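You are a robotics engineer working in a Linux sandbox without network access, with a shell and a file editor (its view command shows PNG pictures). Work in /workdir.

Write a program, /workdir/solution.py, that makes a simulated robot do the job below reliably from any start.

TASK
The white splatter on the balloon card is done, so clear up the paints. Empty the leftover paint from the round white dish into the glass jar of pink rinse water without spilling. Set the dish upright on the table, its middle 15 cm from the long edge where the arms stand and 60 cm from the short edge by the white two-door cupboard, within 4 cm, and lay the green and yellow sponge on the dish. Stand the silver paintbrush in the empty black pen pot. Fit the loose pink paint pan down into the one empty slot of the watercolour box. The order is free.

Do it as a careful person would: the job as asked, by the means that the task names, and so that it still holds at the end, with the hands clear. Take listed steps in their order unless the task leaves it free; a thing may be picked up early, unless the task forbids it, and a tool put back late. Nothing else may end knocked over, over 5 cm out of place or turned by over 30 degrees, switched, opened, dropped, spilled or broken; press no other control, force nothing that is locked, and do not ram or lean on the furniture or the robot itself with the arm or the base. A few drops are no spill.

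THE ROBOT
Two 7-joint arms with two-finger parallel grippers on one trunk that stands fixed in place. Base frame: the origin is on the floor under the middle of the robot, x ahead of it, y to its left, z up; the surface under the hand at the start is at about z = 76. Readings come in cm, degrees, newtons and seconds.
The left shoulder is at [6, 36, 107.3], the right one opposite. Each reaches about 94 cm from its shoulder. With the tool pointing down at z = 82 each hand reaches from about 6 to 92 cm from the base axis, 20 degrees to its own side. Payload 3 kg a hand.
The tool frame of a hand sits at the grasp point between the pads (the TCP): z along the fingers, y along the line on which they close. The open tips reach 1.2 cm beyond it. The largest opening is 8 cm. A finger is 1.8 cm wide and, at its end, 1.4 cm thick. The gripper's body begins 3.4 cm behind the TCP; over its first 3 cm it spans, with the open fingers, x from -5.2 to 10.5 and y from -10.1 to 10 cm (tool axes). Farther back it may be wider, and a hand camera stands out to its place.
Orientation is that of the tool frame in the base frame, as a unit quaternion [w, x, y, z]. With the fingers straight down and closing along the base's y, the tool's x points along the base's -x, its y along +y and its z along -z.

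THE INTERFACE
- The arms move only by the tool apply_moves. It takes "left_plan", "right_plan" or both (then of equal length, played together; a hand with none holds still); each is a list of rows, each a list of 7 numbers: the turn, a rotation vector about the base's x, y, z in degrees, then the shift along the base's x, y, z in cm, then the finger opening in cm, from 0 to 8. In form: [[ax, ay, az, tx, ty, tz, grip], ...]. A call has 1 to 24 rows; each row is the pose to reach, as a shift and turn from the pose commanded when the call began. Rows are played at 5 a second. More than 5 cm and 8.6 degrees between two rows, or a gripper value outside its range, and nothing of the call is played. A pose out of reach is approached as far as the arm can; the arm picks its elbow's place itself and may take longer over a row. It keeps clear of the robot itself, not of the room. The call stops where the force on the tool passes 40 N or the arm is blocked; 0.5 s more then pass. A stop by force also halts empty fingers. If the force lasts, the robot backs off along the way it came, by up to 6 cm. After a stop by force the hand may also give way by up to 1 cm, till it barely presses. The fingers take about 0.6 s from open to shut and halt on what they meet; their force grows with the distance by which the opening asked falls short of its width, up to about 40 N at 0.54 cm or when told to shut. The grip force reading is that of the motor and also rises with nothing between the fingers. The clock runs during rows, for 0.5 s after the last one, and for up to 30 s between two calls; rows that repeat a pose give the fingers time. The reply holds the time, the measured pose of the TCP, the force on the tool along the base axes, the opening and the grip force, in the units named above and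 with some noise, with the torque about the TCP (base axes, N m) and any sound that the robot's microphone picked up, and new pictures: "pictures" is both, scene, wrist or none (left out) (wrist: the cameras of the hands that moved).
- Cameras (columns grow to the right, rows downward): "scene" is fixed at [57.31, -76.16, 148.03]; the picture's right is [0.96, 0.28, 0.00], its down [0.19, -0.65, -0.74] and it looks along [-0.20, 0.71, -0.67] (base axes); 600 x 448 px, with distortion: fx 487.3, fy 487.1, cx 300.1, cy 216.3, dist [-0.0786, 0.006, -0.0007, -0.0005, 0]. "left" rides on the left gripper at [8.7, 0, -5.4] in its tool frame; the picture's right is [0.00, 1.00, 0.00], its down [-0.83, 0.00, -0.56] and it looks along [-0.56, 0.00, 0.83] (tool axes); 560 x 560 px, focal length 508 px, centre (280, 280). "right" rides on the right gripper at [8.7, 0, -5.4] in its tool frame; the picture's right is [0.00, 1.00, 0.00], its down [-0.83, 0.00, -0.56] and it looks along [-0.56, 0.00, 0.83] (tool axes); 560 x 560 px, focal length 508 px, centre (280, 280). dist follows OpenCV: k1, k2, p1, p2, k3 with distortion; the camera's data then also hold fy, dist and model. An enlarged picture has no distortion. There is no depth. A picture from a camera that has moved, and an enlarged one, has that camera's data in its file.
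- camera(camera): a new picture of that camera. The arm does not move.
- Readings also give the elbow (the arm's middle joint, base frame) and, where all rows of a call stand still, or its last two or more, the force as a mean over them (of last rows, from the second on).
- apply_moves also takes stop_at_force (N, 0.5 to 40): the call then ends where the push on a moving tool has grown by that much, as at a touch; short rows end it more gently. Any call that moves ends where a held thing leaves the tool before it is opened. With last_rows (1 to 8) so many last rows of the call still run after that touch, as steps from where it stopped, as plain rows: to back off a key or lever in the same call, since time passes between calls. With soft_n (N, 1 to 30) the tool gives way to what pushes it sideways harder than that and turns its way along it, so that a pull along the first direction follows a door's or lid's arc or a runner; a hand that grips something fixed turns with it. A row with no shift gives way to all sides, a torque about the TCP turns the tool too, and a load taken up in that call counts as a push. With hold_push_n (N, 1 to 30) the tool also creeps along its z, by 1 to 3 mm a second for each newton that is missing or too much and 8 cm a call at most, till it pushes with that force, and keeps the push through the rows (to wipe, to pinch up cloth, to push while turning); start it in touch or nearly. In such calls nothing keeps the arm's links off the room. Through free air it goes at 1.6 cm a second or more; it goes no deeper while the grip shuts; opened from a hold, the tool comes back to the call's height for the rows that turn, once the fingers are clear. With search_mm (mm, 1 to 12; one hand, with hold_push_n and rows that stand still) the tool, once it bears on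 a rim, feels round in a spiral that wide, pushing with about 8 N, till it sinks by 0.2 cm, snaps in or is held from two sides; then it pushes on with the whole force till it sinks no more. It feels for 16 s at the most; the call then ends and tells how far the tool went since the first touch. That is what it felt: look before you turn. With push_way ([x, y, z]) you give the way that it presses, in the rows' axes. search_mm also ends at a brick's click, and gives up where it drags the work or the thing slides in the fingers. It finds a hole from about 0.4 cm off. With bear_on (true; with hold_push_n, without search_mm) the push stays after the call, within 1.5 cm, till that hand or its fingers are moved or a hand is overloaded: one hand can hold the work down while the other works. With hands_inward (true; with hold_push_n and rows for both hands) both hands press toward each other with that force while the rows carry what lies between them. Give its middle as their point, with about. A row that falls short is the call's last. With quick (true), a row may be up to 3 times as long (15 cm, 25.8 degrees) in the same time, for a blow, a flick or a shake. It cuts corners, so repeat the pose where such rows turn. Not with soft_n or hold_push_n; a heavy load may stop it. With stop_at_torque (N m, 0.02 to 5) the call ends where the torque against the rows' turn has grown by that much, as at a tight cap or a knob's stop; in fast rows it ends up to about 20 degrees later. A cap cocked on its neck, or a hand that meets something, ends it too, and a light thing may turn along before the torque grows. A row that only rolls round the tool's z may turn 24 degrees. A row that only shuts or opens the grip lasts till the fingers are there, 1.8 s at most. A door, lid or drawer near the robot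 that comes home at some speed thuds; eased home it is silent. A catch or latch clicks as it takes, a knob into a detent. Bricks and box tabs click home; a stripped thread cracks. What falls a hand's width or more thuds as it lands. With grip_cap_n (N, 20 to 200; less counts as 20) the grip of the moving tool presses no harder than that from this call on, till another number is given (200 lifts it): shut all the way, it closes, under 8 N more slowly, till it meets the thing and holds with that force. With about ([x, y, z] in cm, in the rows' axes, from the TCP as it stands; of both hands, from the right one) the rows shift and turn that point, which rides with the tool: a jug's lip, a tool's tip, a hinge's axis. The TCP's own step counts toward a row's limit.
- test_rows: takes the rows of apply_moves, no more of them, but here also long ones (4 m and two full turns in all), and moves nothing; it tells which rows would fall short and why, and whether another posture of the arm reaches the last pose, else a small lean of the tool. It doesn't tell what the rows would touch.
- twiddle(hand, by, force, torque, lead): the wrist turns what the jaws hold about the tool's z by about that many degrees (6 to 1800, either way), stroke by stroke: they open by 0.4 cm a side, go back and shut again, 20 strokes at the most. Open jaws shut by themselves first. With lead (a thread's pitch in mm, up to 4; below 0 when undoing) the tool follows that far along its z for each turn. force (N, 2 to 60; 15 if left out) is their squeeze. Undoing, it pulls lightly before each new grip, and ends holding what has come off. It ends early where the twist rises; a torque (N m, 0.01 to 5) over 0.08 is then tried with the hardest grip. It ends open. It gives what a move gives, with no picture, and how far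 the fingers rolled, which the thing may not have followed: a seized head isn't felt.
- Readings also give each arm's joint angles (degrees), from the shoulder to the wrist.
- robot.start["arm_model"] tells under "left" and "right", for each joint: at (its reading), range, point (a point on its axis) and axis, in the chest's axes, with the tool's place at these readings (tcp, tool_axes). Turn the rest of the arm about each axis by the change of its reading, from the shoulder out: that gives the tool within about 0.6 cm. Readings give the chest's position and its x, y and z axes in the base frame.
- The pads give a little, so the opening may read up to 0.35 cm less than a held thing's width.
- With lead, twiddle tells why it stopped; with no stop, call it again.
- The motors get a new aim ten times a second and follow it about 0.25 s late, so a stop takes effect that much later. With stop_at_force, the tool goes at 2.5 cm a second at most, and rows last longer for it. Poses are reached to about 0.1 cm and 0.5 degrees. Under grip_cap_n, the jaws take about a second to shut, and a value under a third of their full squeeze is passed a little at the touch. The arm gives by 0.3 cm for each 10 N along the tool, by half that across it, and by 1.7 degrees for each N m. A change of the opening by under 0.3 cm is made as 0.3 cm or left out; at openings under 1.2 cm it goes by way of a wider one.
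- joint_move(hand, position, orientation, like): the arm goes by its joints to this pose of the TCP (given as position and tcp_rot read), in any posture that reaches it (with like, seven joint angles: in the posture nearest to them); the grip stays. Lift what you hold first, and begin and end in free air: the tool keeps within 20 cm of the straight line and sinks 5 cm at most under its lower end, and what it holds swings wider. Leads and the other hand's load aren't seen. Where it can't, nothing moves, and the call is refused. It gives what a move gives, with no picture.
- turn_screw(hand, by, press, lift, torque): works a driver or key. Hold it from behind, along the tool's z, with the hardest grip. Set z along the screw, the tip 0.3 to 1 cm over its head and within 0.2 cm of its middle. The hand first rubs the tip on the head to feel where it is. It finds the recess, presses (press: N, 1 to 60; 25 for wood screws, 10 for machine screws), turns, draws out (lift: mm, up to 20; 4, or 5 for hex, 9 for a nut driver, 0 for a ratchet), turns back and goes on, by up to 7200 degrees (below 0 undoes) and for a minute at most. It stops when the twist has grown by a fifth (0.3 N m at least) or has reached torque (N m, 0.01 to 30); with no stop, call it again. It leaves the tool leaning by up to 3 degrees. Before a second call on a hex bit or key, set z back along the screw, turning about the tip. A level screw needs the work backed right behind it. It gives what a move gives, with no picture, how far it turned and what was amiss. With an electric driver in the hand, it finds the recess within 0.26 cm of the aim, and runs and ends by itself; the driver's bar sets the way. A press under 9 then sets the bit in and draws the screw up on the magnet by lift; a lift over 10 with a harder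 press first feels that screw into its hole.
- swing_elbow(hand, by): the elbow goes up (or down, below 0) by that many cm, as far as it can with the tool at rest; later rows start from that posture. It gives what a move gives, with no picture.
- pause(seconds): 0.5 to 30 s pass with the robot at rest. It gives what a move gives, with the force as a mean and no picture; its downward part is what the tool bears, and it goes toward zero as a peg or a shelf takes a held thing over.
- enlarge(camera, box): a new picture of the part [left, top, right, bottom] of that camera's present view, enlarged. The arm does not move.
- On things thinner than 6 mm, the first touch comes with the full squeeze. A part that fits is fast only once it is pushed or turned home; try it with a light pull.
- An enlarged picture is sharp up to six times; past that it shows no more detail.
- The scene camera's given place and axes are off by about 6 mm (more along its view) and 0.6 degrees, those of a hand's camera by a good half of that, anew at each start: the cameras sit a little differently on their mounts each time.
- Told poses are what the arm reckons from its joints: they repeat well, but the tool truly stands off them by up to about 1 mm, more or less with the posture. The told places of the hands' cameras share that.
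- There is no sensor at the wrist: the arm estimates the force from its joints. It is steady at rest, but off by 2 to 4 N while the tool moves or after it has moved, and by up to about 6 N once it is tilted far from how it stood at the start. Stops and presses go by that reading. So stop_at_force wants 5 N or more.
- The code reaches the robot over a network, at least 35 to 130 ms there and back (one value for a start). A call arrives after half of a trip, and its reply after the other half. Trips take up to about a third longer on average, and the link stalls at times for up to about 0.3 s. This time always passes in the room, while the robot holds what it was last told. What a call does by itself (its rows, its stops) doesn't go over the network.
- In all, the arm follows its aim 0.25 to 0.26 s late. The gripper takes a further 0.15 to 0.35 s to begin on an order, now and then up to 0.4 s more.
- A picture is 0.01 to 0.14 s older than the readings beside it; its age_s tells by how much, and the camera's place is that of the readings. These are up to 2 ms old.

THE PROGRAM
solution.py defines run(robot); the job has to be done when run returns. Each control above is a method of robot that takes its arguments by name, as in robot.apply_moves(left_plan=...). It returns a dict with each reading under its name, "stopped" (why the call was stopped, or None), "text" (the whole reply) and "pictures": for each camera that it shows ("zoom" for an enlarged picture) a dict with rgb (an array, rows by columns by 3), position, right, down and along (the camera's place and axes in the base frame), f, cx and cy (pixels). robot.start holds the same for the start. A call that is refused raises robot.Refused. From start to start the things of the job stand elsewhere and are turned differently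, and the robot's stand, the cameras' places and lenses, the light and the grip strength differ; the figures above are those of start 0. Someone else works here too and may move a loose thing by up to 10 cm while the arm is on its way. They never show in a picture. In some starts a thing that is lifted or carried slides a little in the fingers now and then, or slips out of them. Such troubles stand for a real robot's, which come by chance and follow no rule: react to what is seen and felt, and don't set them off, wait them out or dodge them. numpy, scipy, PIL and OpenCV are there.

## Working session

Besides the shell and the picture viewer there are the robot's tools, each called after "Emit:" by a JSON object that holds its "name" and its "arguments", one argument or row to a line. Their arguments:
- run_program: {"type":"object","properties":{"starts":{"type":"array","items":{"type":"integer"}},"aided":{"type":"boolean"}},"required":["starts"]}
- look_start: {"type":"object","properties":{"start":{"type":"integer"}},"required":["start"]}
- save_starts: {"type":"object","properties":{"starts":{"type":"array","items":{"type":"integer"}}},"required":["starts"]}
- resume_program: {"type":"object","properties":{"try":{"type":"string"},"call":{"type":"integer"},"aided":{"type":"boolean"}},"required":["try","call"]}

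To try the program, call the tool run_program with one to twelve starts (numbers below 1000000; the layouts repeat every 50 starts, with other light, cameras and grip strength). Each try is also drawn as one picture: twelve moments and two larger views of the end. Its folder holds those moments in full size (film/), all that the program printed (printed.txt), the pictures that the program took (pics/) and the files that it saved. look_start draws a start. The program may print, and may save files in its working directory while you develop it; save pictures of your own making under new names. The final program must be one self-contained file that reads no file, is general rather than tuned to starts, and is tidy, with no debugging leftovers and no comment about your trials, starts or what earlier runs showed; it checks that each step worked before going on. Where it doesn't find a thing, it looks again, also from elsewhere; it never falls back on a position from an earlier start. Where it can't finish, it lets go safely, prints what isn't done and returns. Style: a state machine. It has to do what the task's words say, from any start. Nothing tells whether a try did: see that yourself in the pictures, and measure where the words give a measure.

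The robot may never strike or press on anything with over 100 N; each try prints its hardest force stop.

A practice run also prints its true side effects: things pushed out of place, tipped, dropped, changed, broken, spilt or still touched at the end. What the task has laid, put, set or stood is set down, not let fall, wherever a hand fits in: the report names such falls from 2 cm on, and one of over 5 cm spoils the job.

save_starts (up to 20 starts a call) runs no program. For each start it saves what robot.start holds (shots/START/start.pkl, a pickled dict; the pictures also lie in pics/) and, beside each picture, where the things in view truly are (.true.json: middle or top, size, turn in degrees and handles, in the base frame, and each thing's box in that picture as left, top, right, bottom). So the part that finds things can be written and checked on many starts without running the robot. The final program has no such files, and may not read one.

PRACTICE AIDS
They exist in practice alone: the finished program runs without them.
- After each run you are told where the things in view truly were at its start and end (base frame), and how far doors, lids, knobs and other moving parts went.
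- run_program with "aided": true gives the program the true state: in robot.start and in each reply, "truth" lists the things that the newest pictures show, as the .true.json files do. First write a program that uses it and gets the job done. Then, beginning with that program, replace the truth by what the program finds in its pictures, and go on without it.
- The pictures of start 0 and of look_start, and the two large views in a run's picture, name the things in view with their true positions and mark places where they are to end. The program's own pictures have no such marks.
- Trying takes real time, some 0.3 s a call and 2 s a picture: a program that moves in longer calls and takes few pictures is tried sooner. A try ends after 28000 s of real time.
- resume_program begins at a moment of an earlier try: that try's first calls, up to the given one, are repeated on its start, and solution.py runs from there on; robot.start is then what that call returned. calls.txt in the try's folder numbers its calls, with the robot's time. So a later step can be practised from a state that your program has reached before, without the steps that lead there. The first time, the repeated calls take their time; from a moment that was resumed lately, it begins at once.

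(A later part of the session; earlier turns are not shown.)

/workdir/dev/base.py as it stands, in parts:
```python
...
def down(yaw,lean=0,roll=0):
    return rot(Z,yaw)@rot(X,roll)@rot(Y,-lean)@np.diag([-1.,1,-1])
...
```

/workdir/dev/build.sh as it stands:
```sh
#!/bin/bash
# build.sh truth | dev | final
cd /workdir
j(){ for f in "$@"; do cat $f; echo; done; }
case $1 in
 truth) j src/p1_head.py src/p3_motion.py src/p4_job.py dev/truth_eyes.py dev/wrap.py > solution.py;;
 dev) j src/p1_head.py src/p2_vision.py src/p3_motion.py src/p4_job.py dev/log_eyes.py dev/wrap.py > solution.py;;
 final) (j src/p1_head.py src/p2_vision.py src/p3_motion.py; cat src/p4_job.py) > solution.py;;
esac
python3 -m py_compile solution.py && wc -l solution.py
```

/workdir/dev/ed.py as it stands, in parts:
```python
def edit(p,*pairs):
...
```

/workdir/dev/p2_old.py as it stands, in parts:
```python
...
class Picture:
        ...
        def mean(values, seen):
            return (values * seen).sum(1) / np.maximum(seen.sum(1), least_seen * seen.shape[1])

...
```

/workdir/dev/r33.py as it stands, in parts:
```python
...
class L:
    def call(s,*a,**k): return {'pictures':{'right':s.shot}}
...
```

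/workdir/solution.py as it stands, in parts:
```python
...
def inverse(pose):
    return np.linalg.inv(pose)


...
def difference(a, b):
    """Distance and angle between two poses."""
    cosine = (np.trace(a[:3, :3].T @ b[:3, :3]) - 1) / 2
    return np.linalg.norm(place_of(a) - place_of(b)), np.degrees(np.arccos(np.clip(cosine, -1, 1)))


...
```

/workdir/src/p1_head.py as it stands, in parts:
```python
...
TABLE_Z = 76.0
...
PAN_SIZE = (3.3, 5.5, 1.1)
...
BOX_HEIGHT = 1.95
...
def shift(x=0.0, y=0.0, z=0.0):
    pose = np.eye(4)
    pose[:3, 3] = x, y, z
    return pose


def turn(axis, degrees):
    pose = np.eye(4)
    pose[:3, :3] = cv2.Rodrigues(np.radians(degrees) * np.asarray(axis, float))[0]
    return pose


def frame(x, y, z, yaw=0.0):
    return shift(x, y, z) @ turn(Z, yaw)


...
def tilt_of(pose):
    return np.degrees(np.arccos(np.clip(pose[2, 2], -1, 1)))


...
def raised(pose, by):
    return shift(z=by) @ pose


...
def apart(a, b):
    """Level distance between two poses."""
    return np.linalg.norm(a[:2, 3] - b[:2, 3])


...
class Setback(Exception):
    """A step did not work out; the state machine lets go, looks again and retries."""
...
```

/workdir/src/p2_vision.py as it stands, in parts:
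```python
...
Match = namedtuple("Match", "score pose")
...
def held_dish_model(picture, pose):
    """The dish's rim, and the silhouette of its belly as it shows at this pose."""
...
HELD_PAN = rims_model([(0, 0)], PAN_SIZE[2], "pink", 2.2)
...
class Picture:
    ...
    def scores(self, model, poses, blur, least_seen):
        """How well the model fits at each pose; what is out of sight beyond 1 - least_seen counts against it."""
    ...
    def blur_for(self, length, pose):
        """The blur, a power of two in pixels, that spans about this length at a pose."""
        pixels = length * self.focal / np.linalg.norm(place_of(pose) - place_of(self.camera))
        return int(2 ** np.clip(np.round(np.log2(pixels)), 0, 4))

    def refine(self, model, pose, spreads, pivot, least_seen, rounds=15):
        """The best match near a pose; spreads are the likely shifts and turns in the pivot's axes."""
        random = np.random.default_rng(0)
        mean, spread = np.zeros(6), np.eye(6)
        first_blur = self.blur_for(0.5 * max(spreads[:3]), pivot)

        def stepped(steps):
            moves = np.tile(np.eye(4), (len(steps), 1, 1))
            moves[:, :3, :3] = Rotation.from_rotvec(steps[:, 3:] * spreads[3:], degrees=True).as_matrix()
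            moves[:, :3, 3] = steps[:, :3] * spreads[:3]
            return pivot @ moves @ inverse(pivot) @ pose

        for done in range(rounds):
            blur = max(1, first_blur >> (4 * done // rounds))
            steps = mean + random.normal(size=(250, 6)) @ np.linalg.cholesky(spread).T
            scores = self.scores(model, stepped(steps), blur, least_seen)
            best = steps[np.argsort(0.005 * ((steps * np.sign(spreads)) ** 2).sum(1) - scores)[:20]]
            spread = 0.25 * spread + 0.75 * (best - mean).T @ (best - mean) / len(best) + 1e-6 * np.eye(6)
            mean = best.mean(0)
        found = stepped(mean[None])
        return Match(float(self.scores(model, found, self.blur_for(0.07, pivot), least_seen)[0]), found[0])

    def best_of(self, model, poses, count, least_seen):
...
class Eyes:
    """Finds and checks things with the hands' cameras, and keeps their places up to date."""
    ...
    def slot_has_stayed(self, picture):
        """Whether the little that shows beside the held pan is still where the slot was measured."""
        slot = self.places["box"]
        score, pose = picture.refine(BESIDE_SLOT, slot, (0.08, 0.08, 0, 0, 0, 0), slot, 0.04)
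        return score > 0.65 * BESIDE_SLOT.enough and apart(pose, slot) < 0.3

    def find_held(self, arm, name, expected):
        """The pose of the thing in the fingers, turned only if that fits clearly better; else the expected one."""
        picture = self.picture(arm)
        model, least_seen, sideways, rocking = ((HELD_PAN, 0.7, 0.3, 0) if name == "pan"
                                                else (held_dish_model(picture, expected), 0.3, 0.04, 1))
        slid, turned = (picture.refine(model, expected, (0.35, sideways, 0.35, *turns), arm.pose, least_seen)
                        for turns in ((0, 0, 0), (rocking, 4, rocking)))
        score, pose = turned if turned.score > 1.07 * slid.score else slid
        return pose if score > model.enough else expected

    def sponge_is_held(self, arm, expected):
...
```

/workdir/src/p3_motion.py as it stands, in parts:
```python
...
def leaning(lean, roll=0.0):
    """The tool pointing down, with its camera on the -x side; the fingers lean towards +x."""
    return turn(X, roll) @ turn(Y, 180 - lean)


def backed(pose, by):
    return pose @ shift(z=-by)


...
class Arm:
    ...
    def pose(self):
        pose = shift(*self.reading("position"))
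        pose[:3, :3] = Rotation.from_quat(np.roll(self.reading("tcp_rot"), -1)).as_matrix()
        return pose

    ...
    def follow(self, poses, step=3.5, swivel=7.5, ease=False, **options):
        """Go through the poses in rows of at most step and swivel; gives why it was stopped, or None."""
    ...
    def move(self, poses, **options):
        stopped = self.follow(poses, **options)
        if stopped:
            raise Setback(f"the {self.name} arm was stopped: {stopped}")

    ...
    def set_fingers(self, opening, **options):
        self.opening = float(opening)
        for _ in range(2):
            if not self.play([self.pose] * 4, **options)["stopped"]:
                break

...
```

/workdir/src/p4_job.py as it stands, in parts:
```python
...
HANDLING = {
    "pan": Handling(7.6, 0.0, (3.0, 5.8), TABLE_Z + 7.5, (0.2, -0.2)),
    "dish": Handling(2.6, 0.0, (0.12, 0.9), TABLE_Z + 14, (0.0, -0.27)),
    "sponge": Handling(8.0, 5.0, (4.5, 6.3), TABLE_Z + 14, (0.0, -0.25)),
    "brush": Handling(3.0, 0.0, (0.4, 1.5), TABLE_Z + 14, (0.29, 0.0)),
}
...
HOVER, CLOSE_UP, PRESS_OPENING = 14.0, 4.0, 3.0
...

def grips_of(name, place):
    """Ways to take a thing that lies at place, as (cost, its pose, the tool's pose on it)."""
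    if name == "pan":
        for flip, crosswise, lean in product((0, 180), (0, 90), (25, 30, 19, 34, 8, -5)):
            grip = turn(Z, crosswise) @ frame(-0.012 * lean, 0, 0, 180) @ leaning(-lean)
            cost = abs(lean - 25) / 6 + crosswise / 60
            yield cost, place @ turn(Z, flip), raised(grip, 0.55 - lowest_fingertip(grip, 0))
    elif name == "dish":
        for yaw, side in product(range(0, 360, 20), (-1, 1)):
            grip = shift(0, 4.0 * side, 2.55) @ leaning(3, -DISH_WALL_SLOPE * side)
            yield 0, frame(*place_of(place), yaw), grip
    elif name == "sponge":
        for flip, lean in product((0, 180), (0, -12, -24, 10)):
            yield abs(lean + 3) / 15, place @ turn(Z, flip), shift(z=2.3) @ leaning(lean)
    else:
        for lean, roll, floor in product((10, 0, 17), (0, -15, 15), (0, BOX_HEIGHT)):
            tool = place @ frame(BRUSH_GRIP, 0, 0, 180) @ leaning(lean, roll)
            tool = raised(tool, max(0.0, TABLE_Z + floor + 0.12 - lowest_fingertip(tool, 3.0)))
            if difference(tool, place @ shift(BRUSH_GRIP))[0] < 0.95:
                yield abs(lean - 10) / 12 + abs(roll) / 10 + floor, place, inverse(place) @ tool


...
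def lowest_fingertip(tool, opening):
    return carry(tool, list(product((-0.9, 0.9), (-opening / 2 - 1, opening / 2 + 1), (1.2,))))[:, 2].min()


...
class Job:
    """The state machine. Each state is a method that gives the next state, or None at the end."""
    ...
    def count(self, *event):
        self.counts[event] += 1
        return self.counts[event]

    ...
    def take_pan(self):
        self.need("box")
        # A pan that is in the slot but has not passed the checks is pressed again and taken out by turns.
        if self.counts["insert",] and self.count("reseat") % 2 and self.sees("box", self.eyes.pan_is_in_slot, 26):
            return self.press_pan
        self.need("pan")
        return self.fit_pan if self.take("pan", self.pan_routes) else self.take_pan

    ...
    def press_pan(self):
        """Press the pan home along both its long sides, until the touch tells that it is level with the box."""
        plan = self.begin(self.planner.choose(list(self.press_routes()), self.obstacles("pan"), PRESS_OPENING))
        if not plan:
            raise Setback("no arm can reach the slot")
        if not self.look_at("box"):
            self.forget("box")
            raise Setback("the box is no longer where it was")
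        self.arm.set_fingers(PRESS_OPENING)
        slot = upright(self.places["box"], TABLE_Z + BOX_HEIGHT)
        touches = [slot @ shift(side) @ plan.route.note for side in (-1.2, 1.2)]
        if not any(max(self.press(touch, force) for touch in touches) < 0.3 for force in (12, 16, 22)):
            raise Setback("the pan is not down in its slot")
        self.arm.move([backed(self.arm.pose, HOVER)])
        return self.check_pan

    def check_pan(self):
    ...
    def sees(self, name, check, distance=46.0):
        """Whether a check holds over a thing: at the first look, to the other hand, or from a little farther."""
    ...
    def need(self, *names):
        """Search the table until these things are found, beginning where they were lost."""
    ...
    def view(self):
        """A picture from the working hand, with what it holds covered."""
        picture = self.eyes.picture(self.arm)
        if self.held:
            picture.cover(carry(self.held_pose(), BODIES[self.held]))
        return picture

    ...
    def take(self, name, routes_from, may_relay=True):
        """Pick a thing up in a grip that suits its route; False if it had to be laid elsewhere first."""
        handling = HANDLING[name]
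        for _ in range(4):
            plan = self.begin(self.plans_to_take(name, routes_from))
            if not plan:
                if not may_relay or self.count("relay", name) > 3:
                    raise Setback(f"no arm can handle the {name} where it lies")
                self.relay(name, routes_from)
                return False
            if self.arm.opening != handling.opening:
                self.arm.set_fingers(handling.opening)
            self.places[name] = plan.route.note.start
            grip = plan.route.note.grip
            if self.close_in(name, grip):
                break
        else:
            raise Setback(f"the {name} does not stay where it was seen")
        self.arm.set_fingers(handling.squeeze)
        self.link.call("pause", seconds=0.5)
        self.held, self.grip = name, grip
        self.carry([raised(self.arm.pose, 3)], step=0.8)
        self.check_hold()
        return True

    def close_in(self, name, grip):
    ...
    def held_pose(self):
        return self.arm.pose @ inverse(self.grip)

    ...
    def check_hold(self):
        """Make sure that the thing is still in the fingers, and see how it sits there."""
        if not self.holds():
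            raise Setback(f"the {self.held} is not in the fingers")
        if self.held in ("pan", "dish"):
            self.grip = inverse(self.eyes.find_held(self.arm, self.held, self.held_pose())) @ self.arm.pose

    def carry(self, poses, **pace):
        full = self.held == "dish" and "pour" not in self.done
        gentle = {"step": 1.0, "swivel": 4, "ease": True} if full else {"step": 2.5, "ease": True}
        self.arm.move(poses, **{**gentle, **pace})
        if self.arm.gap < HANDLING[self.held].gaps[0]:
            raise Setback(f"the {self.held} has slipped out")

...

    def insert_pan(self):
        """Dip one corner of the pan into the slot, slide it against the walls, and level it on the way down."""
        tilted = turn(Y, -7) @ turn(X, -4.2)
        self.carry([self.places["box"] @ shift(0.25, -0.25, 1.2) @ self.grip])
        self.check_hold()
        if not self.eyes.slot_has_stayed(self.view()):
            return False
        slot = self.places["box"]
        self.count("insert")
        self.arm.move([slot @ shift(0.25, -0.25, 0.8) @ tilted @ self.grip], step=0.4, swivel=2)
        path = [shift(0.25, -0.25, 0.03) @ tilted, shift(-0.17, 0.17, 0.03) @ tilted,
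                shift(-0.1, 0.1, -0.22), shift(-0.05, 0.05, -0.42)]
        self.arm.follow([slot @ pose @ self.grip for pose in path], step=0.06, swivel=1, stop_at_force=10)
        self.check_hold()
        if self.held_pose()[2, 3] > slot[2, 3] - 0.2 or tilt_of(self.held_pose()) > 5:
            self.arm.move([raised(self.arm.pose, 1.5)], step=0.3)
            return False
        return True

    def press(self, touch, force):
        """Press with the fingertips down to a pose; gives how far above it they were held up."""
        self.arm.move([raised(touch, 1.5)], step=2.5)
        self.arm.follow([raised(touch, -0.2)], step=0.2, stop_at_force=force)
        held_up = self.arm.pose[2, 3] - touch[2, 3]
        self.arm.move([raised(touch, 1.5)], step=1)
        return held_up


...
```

View /workdir/view/a.png

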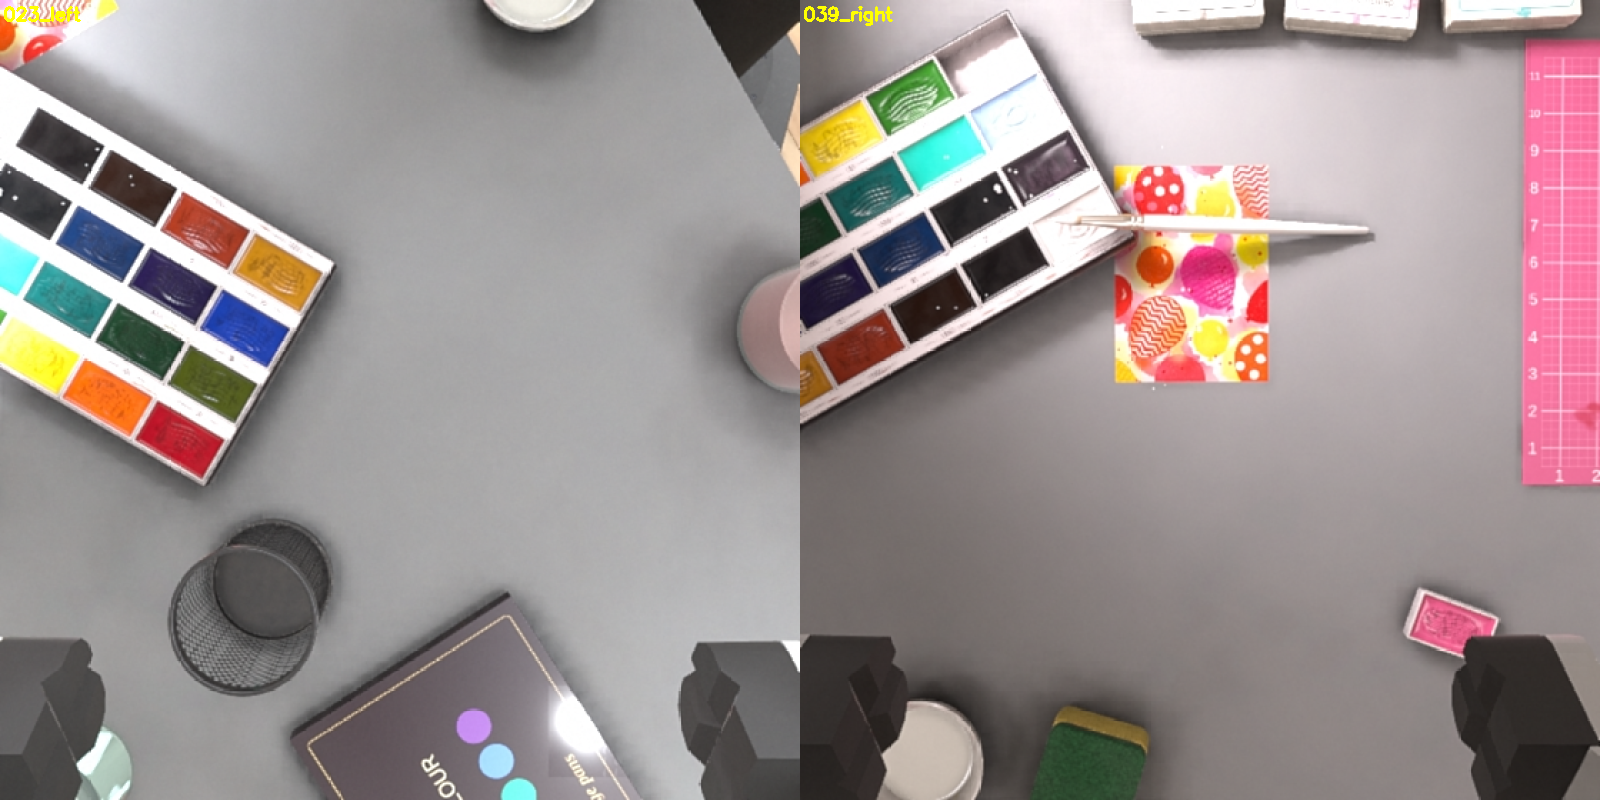

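```bash
cd /workdir/dev && cat ed.py && cp ../src/p4_job.py p4_prev.py && cp ../src/p2_vision.py p2_prev.py && python3 - <<'E'
from ed import edit
edit('src/p2_vision.py',
('''        found = stepped(mean[None])
        return Match(float(self.scores(model, found, self.blur_for(0.07, pivot), least_seen)[0]), found[0])
''','''        return self.match(model, stepped(mean[None])[0], pivot, least_seen)

    def match(self, model, pose, pivot, least_seen):
        return Match(float(self.scores(model, pose[None], self.blur_for(0.07, pivot), least_seen)[0]), pose)
'''),
('''        """The pose of the thing in the fingers, turned only if that fits clearly better; else the expected one."""
        picture = self.picture(arm)
        model, least_seen, sideways, rocking = ((HELD_PAN, 0.7, 0.3, 0) if name == "pan"
                                                else (held_dish_model(picture, expected), 0.3, 0.04, 1))
''','''        """The pose of the thing in the fingers; it counts as slid, or as turned, only if that fits better."""
        picture = self.picture(arm)
        model, least_seen, sideways, rocking, gain = ((HELD_PAN, 0.7, 0.3, 0, 1.15) if name == "pan"
                                                      else (held_dish_model(picture, expected), 0.3, 0.04, 1, 1.0))
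'''),
('''        return pose if score > model.enough else expected
''','''        unmoved = picture.match(model, expected, arm.pose, least_seen).score
        return pose if score > max(model.enough, gain * unmoved) else expected
'''))
edit('src/p4_job.py',
('''        # A pan that is in the slot but has not passed the checks is pressed again and taken out by turns.
        if self.counts["insert",] and self.count("reseat") % 2 and self.sees("box", self.eyes.pan_is_in_slot, 26):
            return self.press_pan
        self.need("pan")
''','''        if self.counts["insert",] and self.sees("box", self.eyes.pan_is_in_slot, 26):
            return self.press_pan
        self.need("pan")
        if apart(self.places["pan"], self.places["box"]) < 1.0:
            return self.press_pan
'''),
('''            raise Setback("the pan is not down in its slot")
        self.arm.move([backed(self.arm.pose, HOVER)])
        return self.check_pan
''','''            return self.free_pan
        self.arm.move([backed(self.arm.pose, HOVER)])
        return self.check_pan

    def free_pan(self):
        """Lift a pan that is stuck on the slot by its ends; the recovery lays it on the table."""
        pan = raised(self.places["box"], -0.4)
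        grip = pan_grip(tilt_of(self.arm.pose @ turn(X, 180)))
        self.arm.set_fingers(HANDLING["pan"].opening)
        self.arm.move([raised(pan @ grip, 1.5)], step=1)
        self.arm.follow([pan @ grip], step=0.3, stop_at_force=6)
        self.places["pan"] = pan
        self.grasp("pan", grip)
        raise Setback("the pan does not go down into its slot")
'''),
('''        self.arm.set_fingers(handling.squeeze)
        self.link.call("pause", seconds=0.5)
        self.held, self.grip = name, grip
        self.carry([raised(self.arm.pose, 3)], step=0.8)
        self.check_hold()
        return True
''','''        self.grasp(name, grip)
        return True

    def grasp(self, name, grip):
        self.arm.set_fingers(HANDLING[name].squeeze)
        self.link.call("pause", seconds=0.5)
        self.held, self.grip = name, grip
        self.carry([raised(self.arm.pose, 3)], step=0.8)
        self.check_hold()
'''),
('''def grips_of(name, place):''','''def pan_grip(lean):
    """The tool on the ends of the pan, with the fingertips halfway down."""
    grip = frame(-0.012 * lean, 0, 0, 180) @ leaning(-lean)
    return raised(grip, PAN_SIZE[2] / 2 - lowest_fingertip(grip, 0))


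def grips_of(name, place):'''),
('''            grip = turn(Z, crosswise) @ frame(-0.012 * lean, 0, 0, 180) @ leaning(-lean)
            cost = abs(lean - 25) / 6 + crosswise / 60
            yield cost, place @ turn(Z, flip), raised(grip, 0.55 - lowest_fingertip(grip, 0))
''','''            yield abs(lean - 25) / 6 + crosswise / 60, place @ turn(Z, flip), turn(Z, crosswise) @ pan_grip(lean)
'''),
(('''    def insert_pan(self):''','''    def press(self, touch, force):'''),'''    def insert_pan(self):
        """Dip one corner of the pan into the slot, slide it against the walls, and level it on the way down."""
        def at(outward, z, tilt=0.0):
            return slot @ shift(outward, -outward, z) @ turn(Y, -7 * tilt) @ turn(X, -4.2 * tilt) @ self.grip

        slot = self.places["box"]
        self.carry([at(0.25, 1.2)])
        self.check_hold()
        if not self.eyes.slot_has_stayed(self.view()):
            return False
        stroke = 0.15 + 0.1 * min(self.count("insert"), 3)
        self.arm.move([at(stroke, 0.8, 1)], step=0.4, swivel=2)
        self.arm.follow([at(stroke, -0.6, 1)], step=0.08, stop_at_force=5)
        rim = self.held_pose()[2, 3] - slot[2, 3]
        path = [at(stroke, rim + 0.08, 1), at(0.08 - stroke, rim + 0.05, 1),
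                at(0.15 - stroke, rim - 0.22), at(0.2 - stroke, rim - 0.42), at(0.2 - stroke, rim - 0.9)]
        self.arm.follow(path, step=0.06, swivel=1, stop_at_force=8)
        self.check_hold()
        fingers_down = lowest_fingertip(self.arm.pose, 0) < TABLE_Z + BOX_HEIGHT + 0.3
        seated = fingers_down and self.held_pose()[2, 3] < slot[2, 3] - 0.2 and tilt_of(self.held_pose()) < 5
        print('[rim %.2f tip %.2f pan %.2f tilt %.1f]' % (rim, lowest_fingertip(self.arm.pose, 0) - 77.95, self.held_pose()[2, 3] - slot[2, 3], tilt_of(self.held_pose())), end=' ')
        self.arm.move([raised(self.arm.pose, 0.1 if seated else 1.5)], step=0.3)
        return seated

'''))
E
grep -n -A3 "def press(self" ../src/p4_job.py | head; cd .. && bash dev/build.sh dev && cat dev/stress.py | head -40
```

```text
def edit(p,*pairs):
    p='/workdir/'+p; s=open(p).read()
    for a,b in pairs:
        if isinstance(a,tuple):
            i=s.index(a[0]); k=s.index(a[1],i) if a[1] else len(s); s=s[:i]+b+s[k:]
        else:
            assert s.count(a)==1,(s.count(a),a); s=s.replace(a,b)
    open(p,'w').write(s)
699:    def press(self, touch, force):
700-        """Press with the fingertips down to a pose; gives how far above it they were held up."""
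701-        self.arm.move([raised(touch, 1.5)], step=2.5)
702-        self.arm.follow([raised(touch, -0.2)], step=0.2, stop_at_force=force)
1811 solution.py
RNG=[None]; FAKED=set()
def fake(job,name,key):
    if RNG[0] is None: RNG[0]=np.random.default_rng(int(job.link.robot.start['pictures']['scene']['rgb'].sum()))
    if key in FAKED or name not in job.places: return
    FAKED.add(key); r=RNG[0]
    if r.random()<.7:
        a,d,y=r.uniform(0,6.28),r.uniform(3,9.5),r.uniform(-20,20)
        job.places[name]=shift(d*np.cos(a),d*np.sin(a))@job.places[name]@turn(Z,y if name in('pan','sponge') else 0)
        print('{fake %s %.0f %.0f}'%(name,d*np.cos(a),d*np.sin(a)),end=' ')
_take,_bring=Job.take,Job.bring_to
def take(s,name,*a,**k):
    if name!='pan': fake(s,name,'take'+name)
    return _take(s,name,*a,**k)
def bring(s,name,*a,**k): fake(s,name,'bring'+name); return _bring(s,name,*a,**k)
Job.take,Job.bring_to=take,bring
```

```bash
cd /workdir/dev && python3 - <<'E'
from ed import edit
edit('src/p4_job.py',
('''        seated = fingers_down and self.held_pose()[2, 3] < slot[2, 3] - 0.2 and tilt_of(self.held_pose()) < 5
''','''        sunk = slot[2, 3] + rim - self.held_pose()[2, 3]
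        seated = fingers_down and sunk > 0.25 and tilt_of(self.held_pose()) < 5
'''))
E
cat > panerr.py <<'E'
ERR=[None]
_fh=Eyes.find_held
def fh(s,arm,name,expected):
    if name!='pan' or JOB[0].arm.pose[0,3]<60: return _fh(s,arm,name,expected)
    if ERR[0] is None:
        r=np.random.default_rng(int(s.link.robot.start['pictures']['scene']['rgb'].sum())); ERR[0]=shift(*(r.uniform(-1,1,3)*(.25,.25,.45))); print('{err %s}'%ERR[0][:3,3].round(2),end=' ')
    if JOB[0].grip is not getattr(s,'erred',None) and getattr(s,'was',None) is not None and difference(arm.pose@inverse(s.was),expected)[0]<1e-6: expected=expected@inverse(ERR[0])
    q=_fh(s,arm,name,expected)@ERR[0]; s.was=inverse(q)@arm.pose
    return q
Eyes.find_held=fh
Job.take_dish=lambda s:None
E
cd .. && bash dev/build.sh dev && cat dev/panerr.py >> solution.py && rm -rf runs/03[6-9]_*/pics runs/040*/pics
```

```text
1812 solution.py
```

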